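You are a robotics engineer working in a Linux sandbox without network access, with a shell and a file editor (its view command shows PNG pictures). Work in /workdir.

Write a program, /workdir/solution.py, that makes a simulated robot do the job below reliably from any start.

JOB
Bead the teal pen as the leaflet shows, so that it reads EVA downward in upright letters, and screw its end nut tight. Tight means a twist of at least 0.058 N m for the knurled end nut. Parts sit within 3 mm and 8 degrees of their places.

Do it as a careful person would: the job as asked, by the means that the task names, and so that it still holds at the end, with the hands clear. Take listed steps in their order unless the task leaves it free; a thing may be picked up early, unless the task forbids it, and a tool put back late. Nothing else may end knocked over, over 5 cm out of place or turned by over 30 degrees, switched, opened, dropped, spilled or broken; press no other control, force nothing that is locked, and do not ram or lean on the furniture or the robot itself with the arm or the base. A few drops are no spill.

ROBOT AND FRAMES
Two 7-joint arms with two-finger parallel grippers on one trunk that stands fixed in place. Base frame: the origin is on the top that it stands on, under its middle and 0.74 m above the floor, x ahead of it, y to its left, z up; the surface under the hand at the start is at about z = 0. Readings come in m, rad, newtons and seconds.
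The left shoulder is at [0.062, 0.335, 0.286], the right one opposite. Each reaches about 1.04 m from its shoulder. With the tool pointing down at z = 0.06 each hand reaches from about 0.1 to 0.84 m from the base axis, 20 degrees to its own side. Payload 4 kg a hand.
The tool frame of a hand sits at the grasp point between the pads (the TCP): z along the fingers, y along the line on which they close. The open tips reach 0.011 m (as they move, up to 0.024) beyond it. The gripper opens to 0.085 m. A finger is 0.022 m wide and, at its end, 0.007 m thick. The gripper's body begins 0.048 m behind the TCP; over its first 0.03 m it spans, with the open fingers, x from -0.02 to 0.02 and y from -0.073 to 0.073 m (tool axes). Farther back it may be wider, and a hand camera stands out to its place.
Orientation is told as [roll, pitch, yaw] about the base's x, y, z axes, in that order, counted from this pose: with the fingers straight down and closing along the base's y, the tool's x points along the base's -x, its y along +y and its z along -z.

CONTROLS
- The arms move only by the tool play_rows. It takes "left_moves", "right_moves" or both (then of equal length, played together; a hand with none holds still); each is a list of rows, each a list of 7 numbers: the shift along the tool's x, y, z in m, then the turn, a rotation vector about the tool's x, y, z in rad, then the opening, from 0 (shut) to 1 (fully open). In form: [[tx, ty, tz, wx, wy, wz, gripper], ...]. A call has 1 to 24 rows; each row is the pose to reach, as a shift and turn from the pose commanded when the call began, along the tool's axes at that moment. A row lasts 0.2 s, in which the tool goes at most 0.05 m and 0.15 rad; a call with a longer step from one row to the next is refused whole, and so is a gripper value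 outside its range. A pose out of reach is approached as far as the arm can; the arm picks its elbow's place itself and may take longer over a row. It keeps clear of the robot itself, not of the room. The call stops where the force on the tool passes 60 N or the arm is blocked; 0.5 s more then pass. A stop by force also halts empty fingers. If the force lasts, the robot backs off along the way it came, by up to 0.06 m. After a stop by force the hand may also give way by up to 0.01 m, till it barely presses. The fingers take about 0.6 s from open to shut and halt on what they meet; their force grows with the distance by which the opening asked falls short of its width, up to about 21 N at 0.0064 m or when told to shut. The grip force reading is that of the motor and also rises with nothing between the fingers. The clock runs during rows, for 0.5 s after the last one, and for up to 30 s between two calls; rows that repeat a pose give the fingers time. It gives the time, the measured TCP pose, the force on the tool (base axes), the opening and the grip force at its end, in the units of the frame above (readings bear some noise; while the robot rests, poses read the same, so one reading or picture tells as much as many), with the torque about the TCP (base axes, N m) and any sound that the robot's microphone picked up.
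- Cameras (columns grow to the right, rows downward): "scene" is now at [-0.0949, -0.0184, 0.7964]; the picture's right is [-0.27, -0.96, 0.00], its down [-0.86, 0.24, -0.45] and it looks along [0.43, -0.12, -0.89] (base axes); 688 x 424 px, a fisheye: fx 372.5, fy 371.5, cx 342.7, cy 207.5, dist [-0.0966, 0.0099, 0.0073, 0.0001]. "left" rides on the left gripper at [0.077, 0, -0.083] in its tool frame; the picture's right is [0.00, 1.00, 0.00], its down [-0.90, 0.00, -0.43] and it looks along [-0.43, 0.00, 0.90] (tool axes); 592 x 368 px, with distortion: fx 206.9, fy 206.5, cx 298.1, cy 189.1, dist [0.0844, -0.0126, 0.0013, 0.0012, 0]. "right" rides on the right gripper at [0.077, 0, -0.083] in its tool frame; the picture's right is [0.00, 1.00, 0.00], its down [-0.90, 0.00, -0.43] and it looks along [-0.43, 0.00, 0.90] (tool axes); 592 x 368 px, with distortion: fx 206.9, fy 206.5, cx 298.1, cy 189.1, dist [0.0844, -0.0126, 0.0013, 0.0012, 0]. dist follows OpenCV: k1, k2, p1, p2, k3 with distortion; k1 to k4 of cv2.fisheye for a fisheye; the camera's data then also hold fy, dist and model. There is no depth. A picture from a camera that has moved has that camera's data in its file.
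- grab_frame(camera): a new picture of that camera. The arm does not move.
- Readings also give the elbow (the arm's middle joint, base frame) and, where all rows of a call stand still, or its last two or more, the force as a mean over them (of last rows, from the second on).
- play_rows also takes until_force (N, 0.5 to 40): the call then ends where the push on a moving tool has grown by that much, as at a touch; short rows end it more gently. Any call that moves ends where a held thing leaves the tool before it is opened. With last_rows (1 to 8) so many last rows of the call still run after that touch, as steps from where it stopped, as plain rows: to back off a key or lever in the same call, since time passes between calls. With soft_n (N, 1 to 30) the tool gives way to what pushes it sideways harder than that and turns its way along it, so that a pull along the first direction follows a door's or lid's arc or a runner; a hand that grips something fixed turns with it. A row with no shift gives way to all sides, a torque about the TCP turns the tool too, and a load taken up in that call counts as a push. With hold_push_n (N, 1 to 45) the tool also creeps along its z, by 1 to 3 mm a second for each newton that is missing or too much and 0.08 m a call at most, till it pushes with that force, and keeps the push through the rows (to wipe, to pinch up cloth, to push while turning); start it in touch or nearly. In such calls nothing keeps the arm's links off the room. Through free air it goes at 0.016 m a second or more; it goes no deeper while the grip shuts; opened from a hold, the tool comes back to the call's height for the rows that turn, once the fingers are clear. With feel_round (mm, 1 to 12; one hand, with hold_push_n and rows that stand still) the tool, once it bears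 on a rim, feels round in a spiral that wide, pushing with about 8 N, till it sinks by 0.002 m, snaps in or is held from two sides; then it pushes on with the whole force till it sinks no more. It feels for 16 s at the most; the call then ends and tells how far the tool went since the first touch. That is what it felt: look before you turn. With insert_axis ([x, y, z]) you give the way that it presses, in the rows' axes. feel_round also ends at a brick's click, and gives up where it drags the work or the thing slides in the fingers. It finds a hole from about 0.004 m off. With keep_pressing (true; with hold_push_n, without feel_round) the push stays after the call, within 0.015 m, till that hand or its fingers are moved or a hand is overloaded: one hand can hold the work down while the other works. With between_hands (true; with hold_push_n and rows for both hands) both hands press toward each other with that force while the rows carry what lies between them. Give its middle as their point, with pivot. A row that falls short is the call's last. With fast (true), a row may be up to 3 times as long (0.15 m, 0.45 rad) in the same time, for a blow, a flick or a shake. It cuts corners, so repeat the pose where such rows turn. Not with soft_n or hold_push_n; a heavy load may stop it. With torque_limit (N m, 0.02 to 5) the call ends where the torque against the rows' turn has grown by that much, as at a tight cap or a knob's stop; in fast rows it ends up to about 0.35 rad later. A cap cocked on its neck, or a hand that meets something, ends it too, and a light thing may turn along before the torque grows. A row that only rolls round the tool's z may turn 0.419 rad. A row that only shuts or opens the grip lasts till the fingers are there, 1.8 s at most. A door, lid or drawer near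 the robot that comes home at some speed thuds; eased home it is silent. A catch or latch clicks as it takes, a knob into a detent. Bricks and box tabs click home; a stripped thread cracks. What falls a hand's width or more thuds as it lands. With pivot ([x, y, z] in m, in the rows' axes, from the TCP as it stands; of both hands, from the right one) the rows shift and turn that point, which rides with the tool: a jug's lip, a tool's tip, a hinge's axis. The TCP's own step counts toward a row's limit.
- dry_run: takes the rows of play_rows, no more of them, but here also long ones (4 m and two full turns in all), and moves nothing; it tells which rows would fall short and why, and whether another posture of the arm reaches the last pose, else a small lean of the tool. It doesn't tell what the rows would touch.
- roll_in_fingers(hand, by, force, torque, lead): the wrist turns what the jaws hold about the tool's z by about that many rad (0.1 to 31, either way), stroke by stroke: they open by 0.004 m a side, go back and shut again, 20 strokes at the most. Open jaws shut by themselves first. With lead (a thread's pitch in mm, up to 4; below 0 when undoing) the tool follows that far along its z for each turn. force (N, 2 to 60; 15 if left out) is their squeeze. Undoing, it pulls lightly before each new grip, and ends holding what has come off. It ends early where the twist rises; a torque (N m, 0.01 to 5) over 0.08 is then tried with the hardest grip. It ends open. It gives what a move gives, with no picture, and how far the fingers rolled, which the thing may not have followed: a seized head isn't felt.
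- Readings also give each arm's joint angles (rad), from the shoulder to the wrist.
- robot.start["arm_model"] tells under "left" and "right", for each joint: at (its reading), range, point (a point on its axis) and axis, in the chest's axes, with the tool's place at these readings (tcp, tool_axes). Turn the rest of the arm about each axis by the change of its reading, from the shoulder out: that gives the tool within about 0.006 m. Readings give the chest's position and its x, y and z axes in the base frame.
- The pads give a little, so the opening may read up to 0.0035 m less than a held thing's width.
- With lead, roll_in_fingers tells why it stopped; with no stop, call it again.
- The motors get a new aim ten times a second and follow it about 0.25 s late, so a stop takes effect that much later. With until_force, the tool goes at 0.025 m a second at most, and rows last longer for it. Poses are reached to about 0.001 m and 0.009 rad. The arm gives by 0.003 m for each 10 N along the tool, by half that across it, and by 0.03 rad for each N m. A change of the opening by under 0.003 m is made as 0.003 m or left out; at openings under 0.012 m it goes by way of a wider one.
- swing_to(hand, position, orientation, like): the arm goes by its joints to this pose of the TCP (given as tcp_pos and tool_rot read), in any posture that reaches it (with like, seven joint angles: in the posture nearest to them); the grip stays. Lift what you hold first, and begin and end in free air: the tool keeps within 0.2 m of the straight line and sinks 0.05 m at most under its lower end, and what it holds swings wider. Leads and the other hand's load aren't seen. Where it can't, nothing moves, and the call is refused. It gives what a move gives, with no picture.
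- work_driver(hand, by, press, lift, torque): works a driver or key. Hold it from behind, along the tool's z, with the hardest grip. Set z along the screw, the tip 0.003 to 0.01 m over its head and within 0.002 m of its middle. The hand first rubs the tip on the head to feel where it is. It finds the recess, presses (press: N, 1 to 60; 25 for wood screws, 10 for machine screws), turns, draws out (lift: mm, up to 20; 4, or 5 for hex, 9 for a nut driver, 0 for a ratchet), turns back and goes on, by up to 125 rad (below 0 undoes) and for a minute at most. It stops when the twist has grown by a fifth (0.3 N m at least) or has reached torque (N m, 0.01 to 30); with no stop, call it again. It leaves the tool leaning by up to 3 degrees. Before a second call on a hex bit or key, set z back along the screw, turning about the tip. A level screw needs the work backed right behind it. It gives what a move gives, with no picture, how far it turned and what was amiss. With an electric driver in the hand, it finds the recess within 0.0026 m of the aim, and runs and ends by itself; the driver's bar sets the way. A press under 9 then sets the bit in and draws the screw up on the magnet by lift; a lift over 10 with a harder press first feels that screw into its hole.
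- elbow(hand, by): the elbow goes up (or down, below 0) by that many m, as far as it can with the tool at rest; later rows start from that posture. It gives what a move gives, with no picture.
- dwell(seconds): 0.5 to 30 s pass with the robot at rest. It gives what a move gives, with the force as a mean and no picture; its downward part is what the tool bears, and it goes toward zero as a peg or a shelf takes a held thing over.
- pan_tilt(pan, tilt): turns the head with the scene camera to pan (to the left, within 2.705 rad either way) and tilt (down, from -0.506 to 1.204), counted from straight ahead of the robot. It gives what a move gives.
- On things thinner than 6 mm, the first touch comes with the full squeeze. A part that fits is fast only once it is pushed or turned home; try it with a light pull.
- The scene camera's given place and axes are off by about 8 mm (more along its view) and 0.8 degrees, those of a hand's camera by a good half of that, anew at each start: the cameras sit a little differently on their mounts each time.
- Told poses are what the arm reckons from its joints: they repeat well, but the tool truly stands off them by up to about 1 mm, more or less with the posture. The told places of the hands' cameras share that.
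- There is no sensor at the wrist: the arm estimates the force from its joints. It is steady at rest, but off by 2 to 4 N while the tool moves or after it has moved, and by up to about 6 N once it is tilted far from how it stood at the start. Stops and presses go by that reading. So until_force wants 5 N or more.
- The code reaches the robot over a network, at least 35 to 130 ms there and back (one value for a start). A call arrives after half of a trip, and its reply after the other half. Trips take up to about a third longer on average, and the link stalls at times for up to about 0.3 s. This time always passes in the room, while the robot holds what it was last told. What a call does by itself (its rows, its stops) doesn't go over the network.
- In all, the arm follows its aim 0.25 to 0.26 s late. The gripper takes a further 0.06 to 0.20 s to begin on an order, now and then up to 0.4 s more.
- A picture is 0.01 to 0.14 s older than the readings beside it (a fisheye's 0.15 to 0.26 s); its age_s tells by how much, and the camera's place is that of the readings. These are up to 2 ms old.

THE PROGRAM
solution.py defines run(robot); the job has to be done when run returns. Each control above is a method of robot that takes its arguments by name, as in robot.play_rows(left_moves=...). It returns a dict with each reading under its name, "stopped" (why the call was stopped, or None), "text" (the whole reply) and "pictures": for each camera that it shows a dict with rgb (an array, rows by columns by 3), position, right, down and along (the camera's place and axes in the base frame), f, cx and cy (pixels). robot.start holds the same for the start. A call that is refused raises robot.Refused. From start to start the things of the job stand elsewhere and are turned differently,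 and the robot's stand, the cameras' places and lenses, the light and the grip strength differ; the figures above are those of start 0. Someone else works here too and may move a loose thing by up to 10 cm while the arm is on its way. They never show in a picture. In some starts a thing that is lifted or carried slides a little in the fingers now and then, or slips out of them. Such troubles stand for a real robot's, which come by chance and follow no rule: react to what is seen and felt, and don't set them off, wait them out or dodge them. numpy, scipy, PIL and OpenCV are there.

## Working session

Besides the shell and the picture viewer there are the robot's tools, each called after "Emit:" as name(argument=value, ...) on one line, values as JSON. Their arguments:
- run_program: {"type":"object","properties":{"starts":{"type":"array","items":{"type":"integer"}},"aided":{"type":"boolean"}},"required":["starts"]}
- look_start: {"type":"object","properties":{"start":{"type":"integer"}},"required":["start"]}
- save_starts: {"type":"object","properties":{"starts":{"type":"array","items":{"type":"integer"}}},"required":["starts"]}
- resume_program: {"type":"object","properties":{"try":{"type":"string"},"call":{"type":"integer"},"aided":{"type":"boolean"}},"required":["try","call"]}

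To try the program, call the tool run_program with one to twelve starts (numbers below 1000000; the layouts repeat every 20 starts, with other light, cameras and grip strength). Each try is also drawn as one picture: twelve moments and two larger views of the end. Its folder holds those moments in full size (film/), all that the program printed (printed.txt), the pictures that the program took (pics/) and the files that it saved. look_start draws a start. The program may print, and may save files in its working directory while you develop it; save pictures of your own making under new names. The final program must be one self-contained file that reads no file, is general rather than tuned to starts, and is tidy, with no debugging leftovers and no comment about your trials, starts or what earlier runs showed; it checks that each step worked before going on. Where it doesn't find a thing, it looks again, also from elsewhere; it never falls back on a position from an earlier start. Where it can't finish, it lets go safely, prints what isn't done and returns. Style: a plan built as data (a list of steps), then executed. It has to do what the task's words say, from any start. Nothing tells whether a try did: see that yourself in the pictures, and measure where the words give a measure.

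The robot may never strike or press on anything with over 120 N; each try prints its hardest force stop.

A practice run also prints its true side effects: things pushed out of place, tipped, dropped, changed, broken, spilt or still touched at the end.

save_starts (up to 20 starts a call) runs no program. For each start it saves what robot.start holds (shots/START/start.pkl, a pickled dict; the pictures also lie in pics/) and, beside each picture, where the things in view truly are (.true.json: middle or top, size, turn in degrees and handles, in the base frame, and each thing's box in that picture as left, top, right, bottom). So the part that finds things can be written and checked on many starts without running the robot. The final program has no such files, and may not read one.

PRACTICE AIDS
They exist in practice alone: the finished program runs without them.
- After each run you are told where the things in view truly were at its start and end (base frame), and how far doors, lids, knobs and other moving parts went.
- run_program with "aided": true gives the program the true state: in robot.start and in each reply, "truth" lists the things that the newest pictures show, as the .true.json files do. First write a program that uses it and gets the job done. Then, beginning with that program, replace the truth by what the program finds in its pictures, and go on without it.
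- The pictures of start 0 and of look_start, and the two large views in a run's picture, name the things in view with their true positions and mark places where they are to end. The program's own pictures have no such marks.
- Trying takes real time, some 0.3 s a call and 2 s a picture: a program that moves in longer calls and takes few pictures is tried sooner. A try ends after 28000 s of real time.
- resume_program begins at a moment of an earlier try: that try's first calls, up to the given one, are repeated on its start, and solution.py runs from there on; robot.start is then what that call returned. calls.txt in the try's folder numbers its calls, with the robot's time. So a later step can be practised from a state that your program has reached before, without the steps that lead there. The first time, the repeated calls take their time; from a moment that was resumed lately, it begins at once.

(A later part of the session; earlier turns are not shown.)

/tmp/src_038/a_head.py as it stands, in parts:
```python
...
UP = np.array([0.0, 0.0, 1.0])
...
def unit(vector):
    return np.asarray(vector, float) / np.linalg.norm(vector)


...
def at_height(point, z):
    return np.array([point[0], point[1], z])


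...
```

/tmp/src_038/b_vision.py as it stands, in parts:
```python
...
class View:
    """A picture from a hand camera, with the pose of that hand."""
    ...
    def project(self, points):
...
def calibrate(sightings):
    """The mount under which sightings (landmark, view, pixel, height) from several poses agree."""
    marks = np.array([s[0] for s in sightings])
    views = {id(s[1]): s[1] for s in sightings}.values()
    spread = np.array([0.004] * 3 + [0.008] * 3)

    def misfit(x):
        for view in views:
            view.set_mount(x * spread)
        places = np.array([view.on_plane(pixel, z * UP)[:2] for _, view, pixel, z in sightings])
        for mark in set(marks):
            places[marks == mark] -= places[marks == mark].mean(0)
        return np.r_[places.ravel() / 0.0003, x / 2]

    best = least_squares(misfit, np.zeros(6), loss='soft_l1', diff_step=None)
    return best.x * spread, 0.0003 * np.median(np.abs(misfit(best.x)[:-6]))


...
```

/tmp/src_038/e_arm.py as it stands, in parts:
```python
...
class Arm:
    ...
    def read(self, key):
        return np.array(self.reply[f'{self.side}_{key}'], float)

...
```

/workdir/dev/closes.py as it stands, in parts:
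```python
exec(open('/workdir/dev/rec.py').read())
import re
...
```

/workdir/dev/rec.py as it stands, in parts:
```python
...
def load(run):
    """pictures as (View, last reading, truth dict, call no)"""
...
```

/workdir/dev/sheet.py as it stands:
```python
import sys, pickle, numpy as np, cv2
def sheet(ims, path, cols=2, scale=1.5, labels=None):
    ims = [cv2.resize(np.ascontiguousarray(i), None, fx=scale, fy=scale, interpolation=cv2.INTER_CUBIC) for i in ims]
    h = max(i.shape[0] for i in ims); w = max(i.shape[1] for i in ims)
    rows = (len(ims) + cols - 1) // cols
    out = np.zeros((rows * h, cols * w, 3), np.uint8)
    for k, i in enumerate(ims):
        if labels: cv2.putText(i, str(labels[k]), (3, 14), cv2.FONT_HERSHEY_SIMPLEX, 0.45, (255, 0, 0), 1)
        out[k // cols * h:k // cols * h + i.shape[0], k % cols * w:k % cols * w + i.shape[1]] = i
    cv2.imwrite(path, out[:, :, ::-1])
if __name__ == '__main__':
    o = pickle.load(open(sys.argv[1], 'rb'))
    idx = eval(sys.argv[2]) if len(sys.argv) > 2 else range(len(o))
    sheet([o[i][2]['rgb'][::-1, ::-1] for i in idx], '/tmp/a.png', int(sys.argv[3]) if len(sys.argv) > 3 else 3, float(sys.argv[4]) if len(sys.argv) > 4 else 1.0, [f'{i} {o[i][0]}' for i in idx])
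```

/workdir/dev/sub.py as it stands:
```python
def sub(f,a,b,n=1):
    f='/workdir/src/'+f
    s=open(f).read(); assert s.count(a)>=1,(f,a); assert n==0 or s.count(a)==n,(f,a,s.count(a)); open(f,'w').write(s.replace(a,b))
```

Emit:
run_program(starts=[188,174,175,176,177,178,179,180,181,182,183,184], aided=false)

```text
start 188: the program ran to its end; ended at 554 s after 271 calls; force stops 0; side effects: none; picture: runs/038_start188/film.png
truly, at the start (base frame, m): yellow letter cube middle [0.309, 0.195, 0.02], turned 66.0 degrees; pink letter cube middle [0.292, 0.125, 0.02], turned 46.0 degrees; white letter cube middle [0.383, 0.051, 0.02], turned 57.0 degrees; leaflet middle [0.58, 0.017, 0.133], turned -91.0 degrees; teal pen middle [0.315, 0.03, 0.094], turned -90.0 degrees; grey project board middle [0.315, 0.03, 0.027], turned -90.0 degrees; green letter cube middle [0.355, 0.16, 0.02], turned -82.0 degrees; blue letter cube middle [0.365, -0.18, 0.02], turned -104.0 degrees; second window handle middle [0.728, 0.507, 0.637], turned to 0.0 degrees (shut 0.0, open 90.0)
truly, at the end (base frame, m): yellow letter cube middle [0.315, 0.029, 0.108], turned 86.0 degrees; pink letter cube middle [0.315, 0.029, 0.124], turned 85.0 degrees; white letter cube middle [0.315, 0.029, 0.14], turned 85.0 degrees; purple focal bead middle [0.315, 0.028, 0.157], turned -9.0 degrees; knurled end nut middle [0.314, 0.028, 0.173], turned -6.0 degrees; teal pen middle [0.314, 0.029, 0.094], turned -88.0 degrees; blue letter cube middle [0.365, -0.18, 0.02], turned -104.0 degrees; leaflet middle [0.58, 0.017, 0.133], turned -91.0 degrees; grey project board middle [0.315, 0.03, 0.027], turned -90.0 degrees; green letter cube middle [0.355, 0.16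, 0.02], turned -82.0 degrees; second window handle middle [0.728, 0.507, 0.637], turned to 0.0 degrees (shut 0.0, open 90.0)
truly, parts that move: second window handle turns from 0 (shut) to 90 (open) degrees: 0 at the start, 0 to 0 on the way, 0 at the end
thread the V: the pink V cube is no longer where it was seen
start the end nut: the right arm was stopped: the held thing left the tool
Done.

start 174: the program ran to its end; ended at 500 s after 223 calls; force stops 0; side effects: none; picture: runs/038_start174/film.png
truly, at the start (base frame, m): yellow letter cube middle [0.384, -0.08, 0.02], turned -114.0 degrees; pink letter cube middle [0.349, 0.135, 0.02], turned -152.0 degrees; white letter cube middle [0.419, 0.052, 0.02], turned 3.0 degrees; purple focal bead middle [0.242, -0.159, 0.021], turned -18.0 degrees; knurled end nut middle [0.302, -0.083, 0.02], turned -117.0 degrees; teal pen middle [0.365, -0.02, 0.094], turned -90.0 degrees; blue letter cube middle [0.415, -0.23, 0.02], turned -104.0 degrees; green letter cube middle [0.405, 0.11, 0.02], turned -82.0 degrees; grey project board middle [0.365, -0.02, 0.027], turned -90.0 degrees; leaflet middle [0.623, -0.02, 0.133], turned -90.0 degrees
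truly, at the end (base frame, m): yellow letter cube middle [0.365, -0.021, 0.108], turned -89.0 degrees; pink letter cube middle [0.365, -0.021, 0.124], turned -89.0 degrees; white letter cube middle [0.365, -0.021, 0.14], turned 89.0 degrees; purple focal bead middle [0.365, -0.021, 0.157], turned 12.0 degrees; knurled end nut middle [0.366, -0.022, 0.173], turned -116.0 degrees; teal pen middle [0.366, -0.021, 0.094], turned -88.0 degrees; grey project board middle [0.365, -0.02, 0.027], turned -90.0 degrees; blue letter cube middle [0.415, -0.23, 0.02], turned -104.0 degrees; leaflet middle [0.623, -0.02, 0.133], turned -90.0 degrees; green letter cube middle [0.405, 0.11, 0.02], turned -82.0 degrees
Done.

start 175: the program ran to its end; ended at 512 s after 244 calls; force stops 0; side effects: none; picture: runs/038_start175/film.png
truly, at the start (base frame, m): yellow letter cube middle [0.358, 0.137, 0.02], turned 150.0 degrees; pink letter cube middle [0.343, -0.001, 0.02], turned -128.0 degrees; white letter cube middle [0.438, 0.155, 0.02], turned 48.0 degrees; purple focal bead middle [0.295, 0.218, 0.021], turned -79.0 degrees; knurled end nut middle [0.288, -0.145, 0.02], turned -140.0 degrees; teal pen middle [0.365, 0.08, 0.094], turned -90.0 degrees; blue letter cube middle [0.415, -0.13, 0.02], turned -104.0 degrees; grey project board middle [0.365, 0.08, 0.027], turned -90.0 degrees; leaflet middle [0.627, 0.077, 0.133], turned -89.0 degrees; green letter cube middle [0.405, 0.21, 0.02], turned -82.0 degrees
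truly, at the end (base frame, m): yellow letter cube middle [0.365, 0.079, 0.108], turned -179.0 degrees; pink letter cube middle [0.365, 0.079, 0.124], turned -89.0 degrees; white letter cube middle [0.365, 0.079, 0.14], turned 91.0 degrees; purple focal bead middle [0.366, 0.079, 0.157], turned -49.0 degrees; knurled end nut middle [0.366, 0.079, 0.173], turned -118.0 degrees; teal pen middle [0.365, 0.079, 0.094], turned -89.0 degrees; blue letter cube middle [0.415, -0.13, 0.02], turned -104.0 degrees; grey project board middle [0.365, 0.08, 0.027], turned -90.0 degrees; leaflet middle [0.627, 0.077, 0.133], turned -89.0 degrees
Done.

start 176: the program ran to its end; ended at 547 s after 255 calls; force stops 0; side effects: none; picture: runs/038_start176/film.png
truly, at the start (base frame, m): yellow letter cube middle [0.394, 0.123, 0.02], turned -136.0 degrees; pink letter cube middle [0.391, 0.157, 0.02], turned 159.0 degrees; white letter cube middle [0.358, -0.058, 0.02], turned 175.0 degrees; leaflet middle [0.582, -0.033, 0.133], turned -90.0 degrees; green letter cube middle [0.355, 0.11, 0.02], turned -82.0 degrees; teal pen middle [0.315, -0.02, 0.094], turned -90.0 degrees; blue letter cube middle [0.365, -0.23, 0.02], turned -104.0 degrees; grey project board middle [0.315, -0.02, 0.027], turned -90.0 degrees
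truly, at the end (base frame, m): yellow letter cube middle [0.315, -0.021, 0.108], turned -89.0 degrees; pink letter cube middle [0.315, -0.022, 0.124], turned -178.0 degrees; white letter cube middle [0.315, -0.022, 0.14], turned -179.0 degrees; purple focal bead middle [0.315, -0.023, 0.157], turned -39.0 degrees; knurled end nut middle [0.316, -0.023, 0.173], turned 138.0 degrees; teal pen middle [0.315, -0.021, 0.094], turned -88.0 degrees; leaflet middle [0.582, -0.033, 0.133], turned -90.0 degrees; blue letter cube middle [0.365, -0.23, 0.02], turned -104.0 degrees; grey project board middle [0.315, -0.02, 0.027], turned -90.0 degrees; green letter cube middle [0.355, 0.11, 0.02], turned -82.0 degrees
Done.

start 177: the program ran to its end; ended at 475 s after 218 calls; force stops 0; side effects: none; picture: runs/038_start177/film.png
truly, at the start (base frame, m): yellow letter cube middle [0.473, 0.041, 0.02], turned 27.0 degrees; pink letter cube middle [0.36, 0.295, 0.02], turned -151.0 degrees; white letter cube middle [0.465, 0.118, 0.02], turned -93.0 degrees; purple focal bead middle [0.314, 0.121, 0.021], turned -117.0 degrees; knurled end nut middle [0.265, -0.081, 0.02], turned 124.0 degrees; teal pen middle [0.365, 0.08, 0.094], turned -90.0 degrees; blue letter cube middle [0.415, -0.13, 0.02], turned -104.0 degrees; green letter cube middle [0.405, 0.21, 0.02], turned -82.0 degrees; grey project board middle [0.365, 0.08, 0.027], turned -90.0 degrees; leaflet middle [0.623, 0.08, 0.133], turned -90.0 degrees; second window handle middle [0.778, 0.557, 0.637], turned to 0.0 degrees (shut 0.0, open 90.0)
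truly, at the end (base frame, m): yellow letter cube middle [0.362, 0.081, 0.108], turned 87.0 degrees; pink letter cube middle [0.362, 0.082, 0.124], turned -93.0 degrees; white letter cube middle [0.362, 0.082, 0.14], turned -94.0 degrees; purple focal bead middle [0.362, 0.082, 0.157], turned -94.0 degrees; knurled end nut middle [0.36, 0.082, 0.173], turned 146.0 degrees; teal pen middle [0.363, 0.081, 0.094], turned -92.0 degrees; blue letter cube middle [0.415, -0.13, 0.02], turned -104.0 degrees; grey project board middle [0.365, 0.08, 0.027], turned -90.0 degrees; leaflet middle [0.623, 0.08, 0.133], turned -90.0 degrees
truly, parts that move: second window handle turns from 0 (shut) to 90 (open) degrees: 0 at the start, 0 to 0 on the way, 0 at the end
thread the V: the right arm was stopped: the held thing left the tool
thread the V: the right arm was stopped: the held thing left the tool
thread the focal bead: the purple bead is no longer where it was seen
Done.

start 178: the program ran to its end; ended at 481 s after 205 calls; force stops 0; side effects: none; picture: runs/038_start178/film.png
truly, at the start (base frame, m): yellow letter cube middle [0.359, -0.229, 0.02], turned 160.0 degrees; pink letter cube middle [0.374, 0.064, 0.02], turned 121.0 degrees; white letter cube middle [0.397, -0.237, 0.02], turned 71.0 degrees; purple focal bead middle [0.232, -0.251, 0.021], turned -74.0 degrees; knurled end nut middle [0.255, -0.072, 0.02], turned 161.0 degrees; blue letter cube middle [0.415, -0.33, 0.02], turned -104.0 degrees; teal pen middle [0.365, -0.12, 0.094], turned -90.0 degrees; leaflet middle [0.627, -0.081, 0.133], turned -90.0 degrees; green letter cube middle [0.405, 0.01, 0.02], turned -82.0 degrees; grey project board middle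 [0.365, -0.12, 0.027], turned -90.0 degrees
truly, at the end (base frame, m): yellow letter cube middle [0.365, -0.122, 0.108], turned -176.0 degrees; pink letter cube middle [0.365, -0.122, 0.124], turned -177.0 degrees; white letter cube middle [0.365, -0.122, 0.14], turned 93.0 degrees; purple focal bead middle [0.365, -0.123, 0.157], turned -41.0 degrees; knurled end nut middle [0.365, -0.123, 0.173], turned -178.0 degrees; teal pen middle [0.365, -0.121, 0.094], turned -87.0 degrees; grey project board middle [0.365, -0.12, 0.027], turned -90.0 degrees; green letter cube middle [0.405, 0.01, 0.02], turned -82.0 degrees; leaflet middle [0.627, -0.081, 0.133], turned -90.0 degrees; blue letter cube middle [0.415, -0.33, 0.02], turned -104.0 degrees
Done.

start 179: the program ran to its end; ended at 474 s after 199 calls; force stops 0; side effects: none; picture: runs/038_start179/film.png
truly, at the start (base frame, m): yellow letter cube middle [0.453, -0.127, 0.02], turned -120.0 degrees; pink letter cube middle [0.349, -0.043, 0.02], turned -127.0 degrees; white letter cube middle [0.456, 0.074, 0.02], turned -101.0 degrees; purple focal bead middle [0.279, 0.006, 0.021], turned 148.0 degrees; teal pen middle [0.365, 0.08, 0.094], turned -90.0 degrees; green letter cube middle [0.405, 0.21, 0.02], turned -82.0 degrees; leaflet middle [0.638, 0.064, 0.133], turned -90.0 degrees; grey project board middle [0.365, 0.08, 0.027], turned -90.0 degrees; blue letter cube middle [0.415, -0.13, 0.02], turned -104.0 degrees
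truly, at the end (base frame, m): yellow letter cube middle [0.365, 0.078, 0.108], turned -89.0 degrees; pink letter cube middle [0.365, 0.078, 0.124], turned -90.0 degrees; white letter cube middle [0.365, 0.077, 0.14], turned 0.0 degrees; purple focal bead middle [0.365, 0.077, 0.157], turned 179.0 degrees; knurled end nut middle [0.365, 0.077, 0.173], turned 107.0 degrees; teal pen middle [0.365, 0.079, 0.094], turned -89.0 degrees; blue letter cube middle [0.415, -0.13, 0.02], turned -104.0 degrees; grey project board middle [0.365, 0.08, 0.027], turned -90.0 degrees; leaflet middle [0.638, 0.064, 0.133], turned -90.0 degrees
start the end nut: the end nut is no longer where it was seen
Done.

start 180: the program ran to its end; ended at 490 s after 224 calls; force stops 0; side effects: none; picture: runs/038_start180/film.png
truly, at the start (base frame, m): yellow letter cube middle [0.416, -0.077, 0.02], turned -18.0 degrees; pink letter cube middle [0.4, -0.038, 0.02], turned -103.0 degrees; white letter cube middle [0.395, 0.018, 0.02], turned -103.0 degrees; leaflet middle [0.582, -0.064, 0.133], turned -91.0 degrees; blue letter cube middle [0.365, -0.28, 0.02], turned -104.0 degrees; green letter cube middle [0.355, 0.06, 0.02], turned -82.0 degrees; teal pen middle [0.315, -0.07, 0.094], turned -90.0 degrees; grey project board middle [0.315, -0.07, 0.027], turned -90.0 degrees
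truly, at the end (base frame, m): yellow letter cube middle [0.314, -0.071, 0.108], turned 92.0 degrees; pink letter cube middle [0.314, -0.072, 0.124], turned 1.0 degrees; white letter cube middle [0.314, -0.072, 0.14], turned -90.0 degrees; purple focal bead middle [0.314, -0.072, 0.157], turned -45.0 degrees; knurled end nut middle [0.315, -0.073, 0.173], turned 17.0 degrees; leaflet middle [0.582, -0.064, 0.133], turned -91.0 degrees; grey project board middle [0.315, -0.07, 0.027], turned -90.0 degrees; green letter cube middle [0.355, 0.06, 0.02], turned -82.0 degrees; blue letter cube middle [0.365, -0.28, 0.02], turned -104.0 degrees
Done.

start 181: the program ran to its end; ended at 484 s after 222 calls; force stops 0; side effects: none; picture: runs/038_start181/film.png
truly, at the start (base frame, m): yellow letter cube middle [0.387, 0.105, 0.02], turned -149.0 degrees; pink letter cube middle [0.359, -0.136, 0.02], turned 61.0 degrees; white letter cube middle [0.285, -0.014, 0.02], turned -94.0 degrees; purple focal bead middle [0.256, 0.11, 0.021], turned 69.0 degrees; knurled end nut middle [0.213, 0.042, 0.02], turned -91.0 degrees; leaflet middle [0.583, -0.06, 0.133], turned -92.0 degrees; teal pen middle [0.315, -0.07, 0.094], turned -90.0 degrees; blue letter cube middle [0.365, -0.28, 0.02], turned -104.0 degrees; grey project board middle [0.315, -0.07, 0.027], turned -90.0 degrees; green letter cube middle [0.355, 0.06, 0.02], turned -82.0 degrees
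truly, at the end (base frame, m): yellow letter cube middle [0.315, -0.071, 0.108], turned -90.0 degrees; pink letter cube middle [0.315, -0.072, 0.124], turned -90.0 degrees; white letter cube middle [0.315, -0.073, 0.14], turned -92.0 degrees; purple focal bead middle [0.315, -0.073, 0.157], turned 100.0 degrees; knurled end nut middle [0.314, -0.073, 0.173], turned -68.0 degrees; teal pen middle [0.314, -0.071, 0.094], turned -89.0 degrees; leaflet middle [0.583, -0.06, 0.133], turned -92.0 degrees; grey project board middle [0.315, -0.07, 0.027], turned -90.0 degrees; green letter cube middle [0.355, 0.06, 0.02], turned -82.0 degrees; blue letter cube middle [0.365, -0.28, 0.02], turned -104.0 degrees
Done.

start 182: the program ran to its end; ended at 510 s after 247 calls; force stops 0; side effects: none; picture: runs/038_start182/film.png
truly, at the start (base frame, m): yellow letter cube middle [0.412, 0.056, 0.02], turned 175.0 degrees; pink letter cube middle [0.321, 0.081, 0.02], turned 123.0 degrees; white letter cube middle [0.446, -0.127, 0.02], turned -96.0 degrees; purple focal bead middle [0.291, 0.213, 0.021], turned 57.0 degrees; knurled end nut middle [0.23, -0.038, 0.02], turned -41.0 degrees; teal pen middle [0.365, 0.08, 0.094], turned -90.0 degrees; blue letter cube middle [0.415, -0.13, 0.02], turned -104.0 degrees; green letter cube middle [0.405, 0.21, 0.02], turned -82.0 degrees; grey project board middle [0.365, 0.08, 0.027], turned -90.0 degrees; leaflet middle [0.633, 0.097, 0.133], turned -90.0 degrees
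truly, at the end (base frame, m): yellow letter cube middle [0.365, 0.079, 0.108], turned 89.0 degrees; pink letter cube middle [0.365, 0.079, 0.124], turned 89.0 degrees; white letter cube middle [0.365, 0.078, 0.14], turned -91.0 degrees; purple focal bead middle [0.364, 0.078, 0.157], turned 86.0 degrees; knurled end nut middle [0.364, 0.077, 0.173], turned -22.0 degrees; teal pen middle [0.365, 0.079, 0.094], turned -91.0 degrees; blue letter cube middle [0.415, -0.13, 0.02], turned -104.0 degrees; grey project board middle [0.365, 0.08, 0.027], turned -90.0 degrees; leaflet middle [0.633, 0.097, 0.133], turned -90.0 degrees
thread the A: the yellow A cube is no longer where it was seen
Done.

start 183: the program ran to its end; ended at 458 s after 200 calls; force stops 0; side effects: none; picture: runs/038_start183/film.png
truly, at the start (base frame, m): yellow letter cube middle [0.278, 0.183, 0.02], turned -127.0 degrees; pink letter cube middle [0.407, 0.034, 0.02], turned 52.0 degrees; white letter cube middle [0.42, -0.071, 0.02], turned 169.0 degrees; purple focal bead middle [0.244, 0.121, 0.021], turned 89.0 degrees; knurled end nut middle [0.207, -0.039, 0.02], turned 81.0 degrees; teal pen middle [0.315, 0.03, 0.094], turned -90.0 degrees; blue letter cube middle [0.365, -0.18, 0.02], turned -104.0 degrees; leaflet middle [0.573, 0.03, 0.133], turned -90.0 degrees; grey project board middle [0.315, 0.03, 0.027], turned -90.0 degrees; green letter cube middle [0.355, 0.16, 0.02], turned -82.0 degrees
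truly, at the end (base frame, m): yellow letter cube middle [0.315, 0.029, 0.108], turned -88.0 degrees; pink letter cube middle [0.315, 0.029, 0.124], turned -179.0 degrees; white letter cube middle [0.315, 0.029, 0.14], turned -180.0 degrees; purple focal bead middle [0.315, 0.029, 0.157], turned 108.0 degrees; knurled end nut middle [0.315, 0.029, 0.173], turned 100.0 degrees; teal pen middle [0.315, 0.029, 0.094], turned -88.0 degrees; blue letter cube middle [0.365, -0.18, 0.02], turned -104.0 degrees; leaflet middle [0.573, 0.03, 0.133], turned -90.0 degrees; grey project board middle [0.315, 0.03, 0.027], turned -90.0 degrees; green letter cube middle [0.355, 0.16, 0.02], turned -82.0 degrees; second window handle middle [0.729, 0.506, 0.637], turned to 0.0 degrees (shut 0.0, open 90.0)
truly, parts that move: second window handle turns from 0 (shut) to 90 (open) degrees: 0 at the start, 0 to 0 on the way, 0 at the end
Done.

start 184: the program ran to its end; ended at 459 s after 188 calls; force stops 0; side effects: none; picture: runs/038_start184/film.png
truly, at the start (base frame, m): yellow letter cube middle [0.434, -0.161, 0.02], turned 138.0 degrees; pink letter cube middle [0.457, -0.082, 0.02], turned -81.0 degrees; white letter cube middle [0.368, -0.103, 0.02], turned -148.0 degrees; purple focal bead middle [0.267, 0.188, 0.021], turned -121.0 degrees; knurled end nut middle [0.263, 0.064, 0.02], turned 73.0 degrees; teal pen middle [0.365, -0.02, 0.094], turned -90.0 degrees; green letter cube middle [0.405, 0.11, 0.02], turned -82.0 degrees; blue letter cube middle [0.415, -0.23, 0.02], turned -104.0 degrees; leaflet middle [0.623, -0.02, 0.133], turned -90.0 degrees; grey project board middle [0.365, -0.02, 0.027], turned -90.0 degrees
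truly, at the end (base frame, m): yellow letter cube middle [0.365, -0.018, 0.108], turned -177.0 degrees; pink letter cube middle [0.365, -0.018, 0.124], turned 0.0 degrees; white letter cube middle [0.365, -0.018, 0.14], turned 89.0 degrees; purple focal bead middle [0.364, -0.018, 0.157], turned -91.0 degrees; knurled end nut middle [0.365, -0.017, 0.173], turned 93.0 degrees; teal pen middle [0.365, -0.019, 0.094], turned -89.0 degrees; grey project board middle [0.365, -0.02, 0.027], turned -90.0 degrees; blue letter cube middle [0.415, -0.23, 0.02], turned -104.0 degrees; leaflet middle [0.623, -0.02, 0.133], turned -90.0 degrees; green letter cube middle [0.405, 0.11, 0.02], turned -82.0 degrees
Done.
```

```bash
cd /workdir && ls runs/038_start188 runs/038_start188/film && ls runs/038_start188/pics | tail -8 && cat runs/038_start188/pics/$(ls runs/038_start188/pics | grep json | tail -1) | head -c 700
```

```text
runs/038_start188:
calls.txt
film
film.png
pics
printed.txt
solution.py

runs/038_start188/film:
00_0s.png
01_29s.png
02_56s.png
03_80s.png
04_105s.png
05_133s.png
06_158s.png
07_196s.png
08_245s.png
09_305s.png
10_452s.png
11_554s.png
267_right.json
267_right.png
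270_right.json
270_right.png
309_right.json
309_right.png
312_right.json
312_right.png
{"position": [0.2381, -0.0296, 0.3079], "right": [0.0032, 1.0, 0.0051], "down": [0.9035, -0.0051, 0.4286], "along": [0.4286, 0.0033, -0.9035], "f": 206.9, "cx": 298.1, "cy": 189.1, "fy": 206.5, "dist": [0.0844, -0.0126, 0.0013, 0.0012, 0], "model": "radial", "age_s": 0.029}
```

View /workdir/runs/038_start180/film.png

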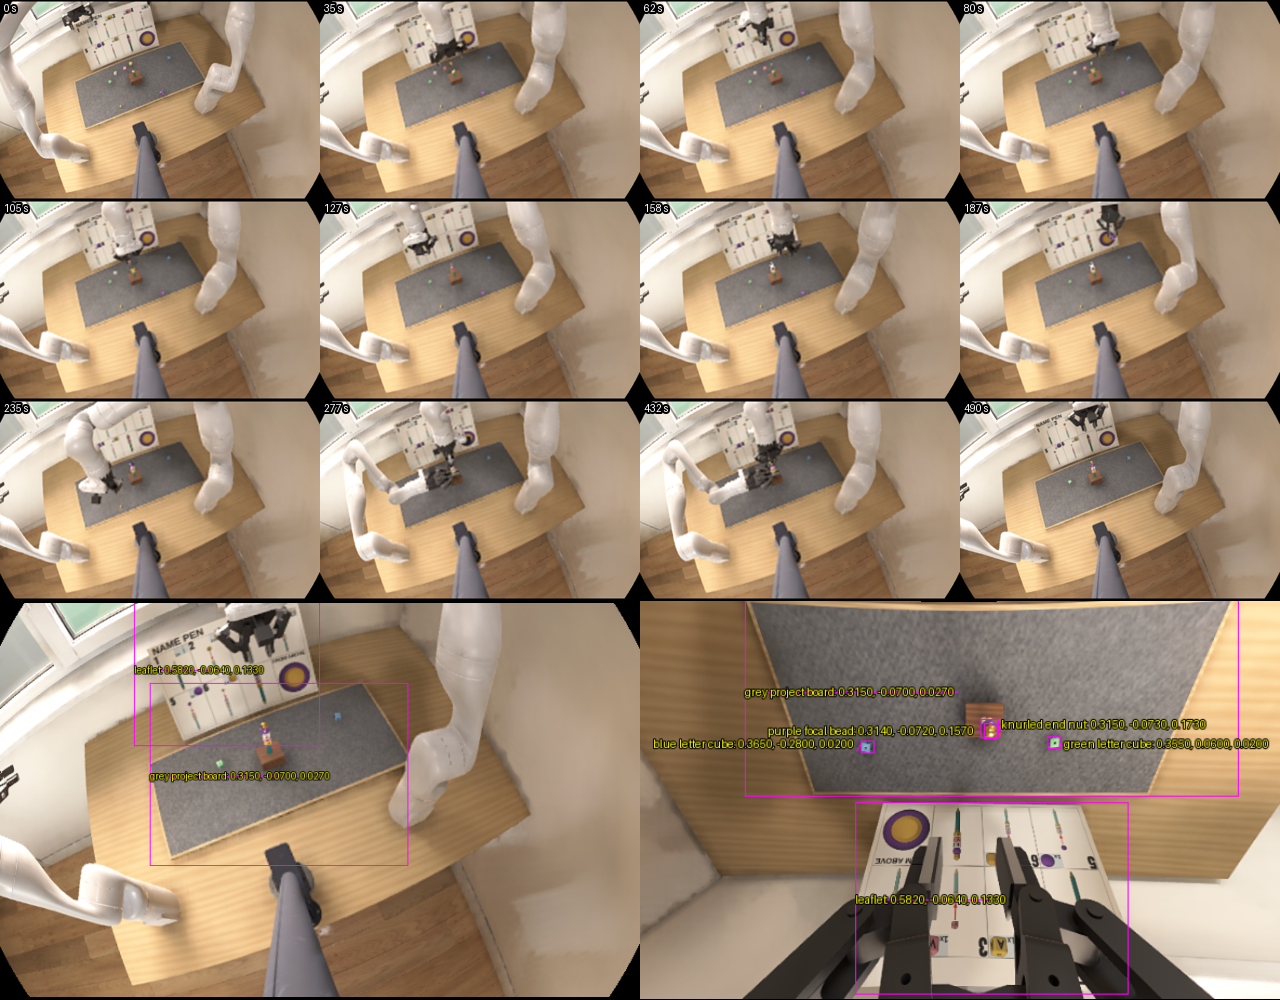

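```bash
cd /workdir && cat > dev/ends.py <<'E'
import sys,glob,json,re
exec(open('/workdir/dev/rec.py').read())
from PIL import Image
tiles=[]
for d in sorted(glob.glob(f'/workdir/runs/{sys.argv[1]}_start*')):
    fs=sorted(glob.glob(d+'/pics/*_right.json'),key=lambda f:int(f.split('/')[-1].split('_')[0]))[-2:]
    vs=[]
    for f in fs:
        j=json.load(open(f)); j['rgb']=np.array(Image.open(f[:-4]+'png').convert('RGB'))
        vs.append(View(j,0.03,np.zeros(6)))
    c=(vs[0].tool_place+vs[1].tool_place)/2
    row=[]
    for v in vs:
        # a rectified look from the camera: vertical plane through the pen
        n=unit(at_height(v.place-c,0)); r=np.cross(UP,n)
        u,z=np.meshgrid(np.linspace(-0.022,0.022,150),np.linspace(0.19,0.085,360))
        p=at_height(c,0)+0.008*n+u[...,None]*r+z[...,None]*UP
        uv=v.project(p).astype(np.float32)
        row.append(cv2.remap(v.rgb,uv[...,0],uv[...,1],cv2.INTER_CUBIC).clip(0,255).astype(np.uint8))
    t=np.hstack(row).copy(); cv2.putText(t,d.split('start')[1],(2,20),0,0.7,(255,0,0),2); tiles.append(t)
while len(tiles)%4: tiles.append(tiles[0]*0)
Image.fromarray(np.vstack([np.hstack(tiles[i:i+4]) for i in range(0,len(tiles),4)])).save('/tmp/ends.png')
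E
python3 dev/ends.py 038
```

```text
(no output)
```

View /tmp/ends.png

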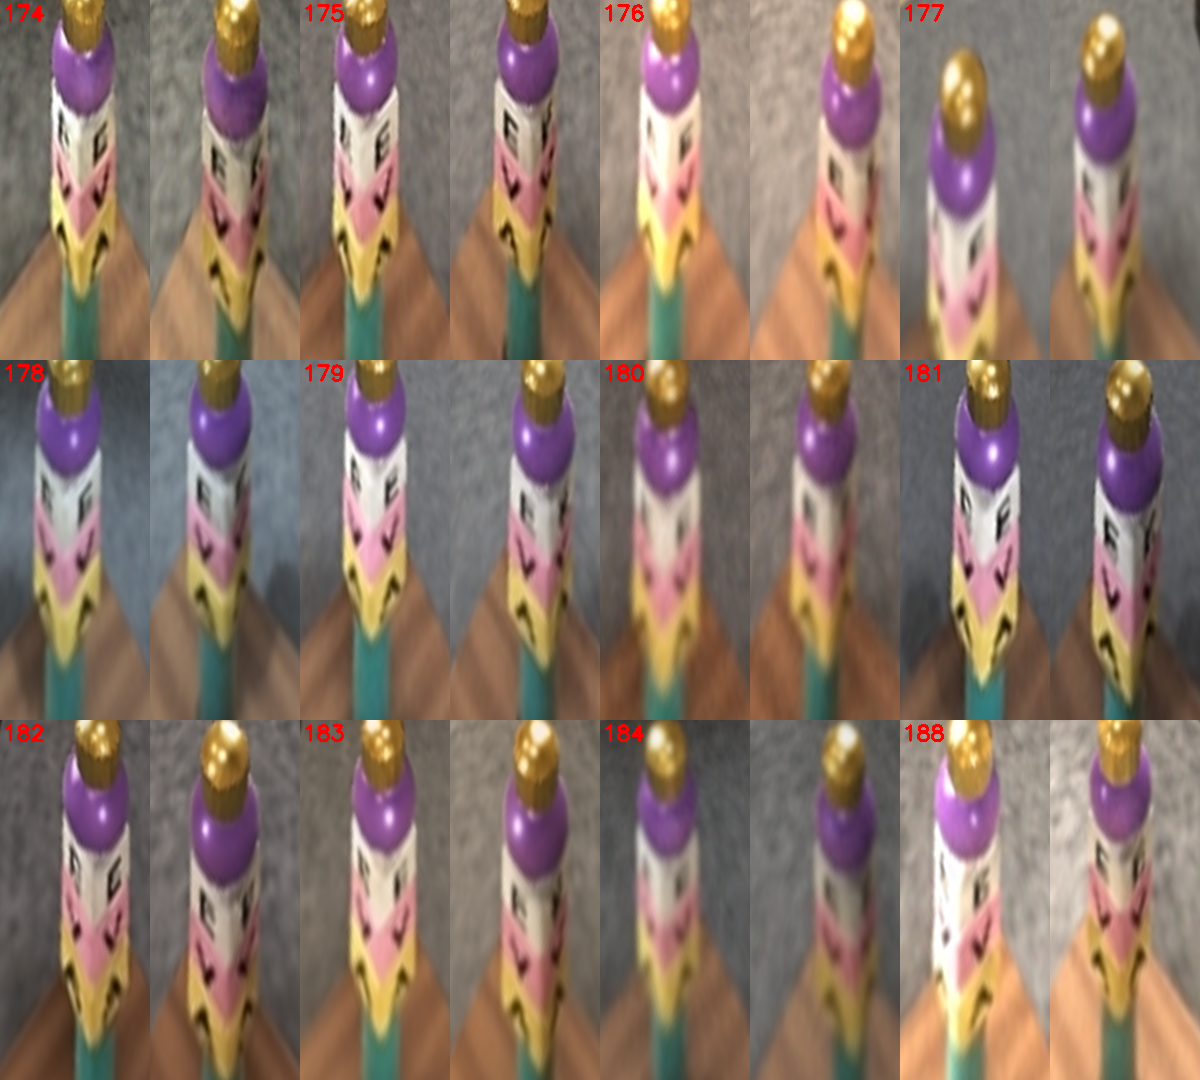

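```bash
cd /workdir && grep -h "roll_in" runs/038_start180/calls.txt | cut -c1-260; echo; for d in runs/038_start*; do echo -n "$d "; grep "roll_in" $d/calls.txt | wc -l | tr '\n' ' '; grep "roll_in" $d/calls.txt | tail -1 | cut -c1-200; done
```

```text
199 312.9 s roll_in_fingers
200 355.0 s roll_in_fingers
201 388.6 s roll_in_fingers
203 431.9 s roll_in_fingers
205 446.8 s roll_in_fingers
206 459.2 s roll_in_fingers

runs/038_start174 6 206 470.9 s roll_in_fingers
runs/038_start175 6 227 481.5 s roll_in_fingers
runs/038_start176 6 237 515.0 s roll_in_fingers
runs/038_start177 6 200 444.6 s roll_in_fingers
runs/038_start178 6 187 450.0 s roll_in_fingers
runs/038_start179 6 181 443.3 s roll_in_fingers
runs/038_start180 6 206 459.2 s roll_in_fingers
runs/038_start181 6 204 453.4 s roll_in_fingers
runs/038_start182 6 229 478.8 s roll_in_fingers
runs/038_start183 6 182 427.1 s roll_in_fingers
runs/038_start184 6 170 429.4 s roll_in_fingers
runs/038_start188 6 253 524.1 s roll_in_fingers
```

```bash
cd /workdir && python3 - <<'E'
exec(open('/workdir/dev/sub.py').read())
sub('b_vision.py',", loss='soft_l1', diff_step=None)",", loss='soft_l1')")
E
python3 build.py final && cp solution.py /tmp/final_039.py && cp -r src /tmp/src_039
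```

```text
1542 lines
```

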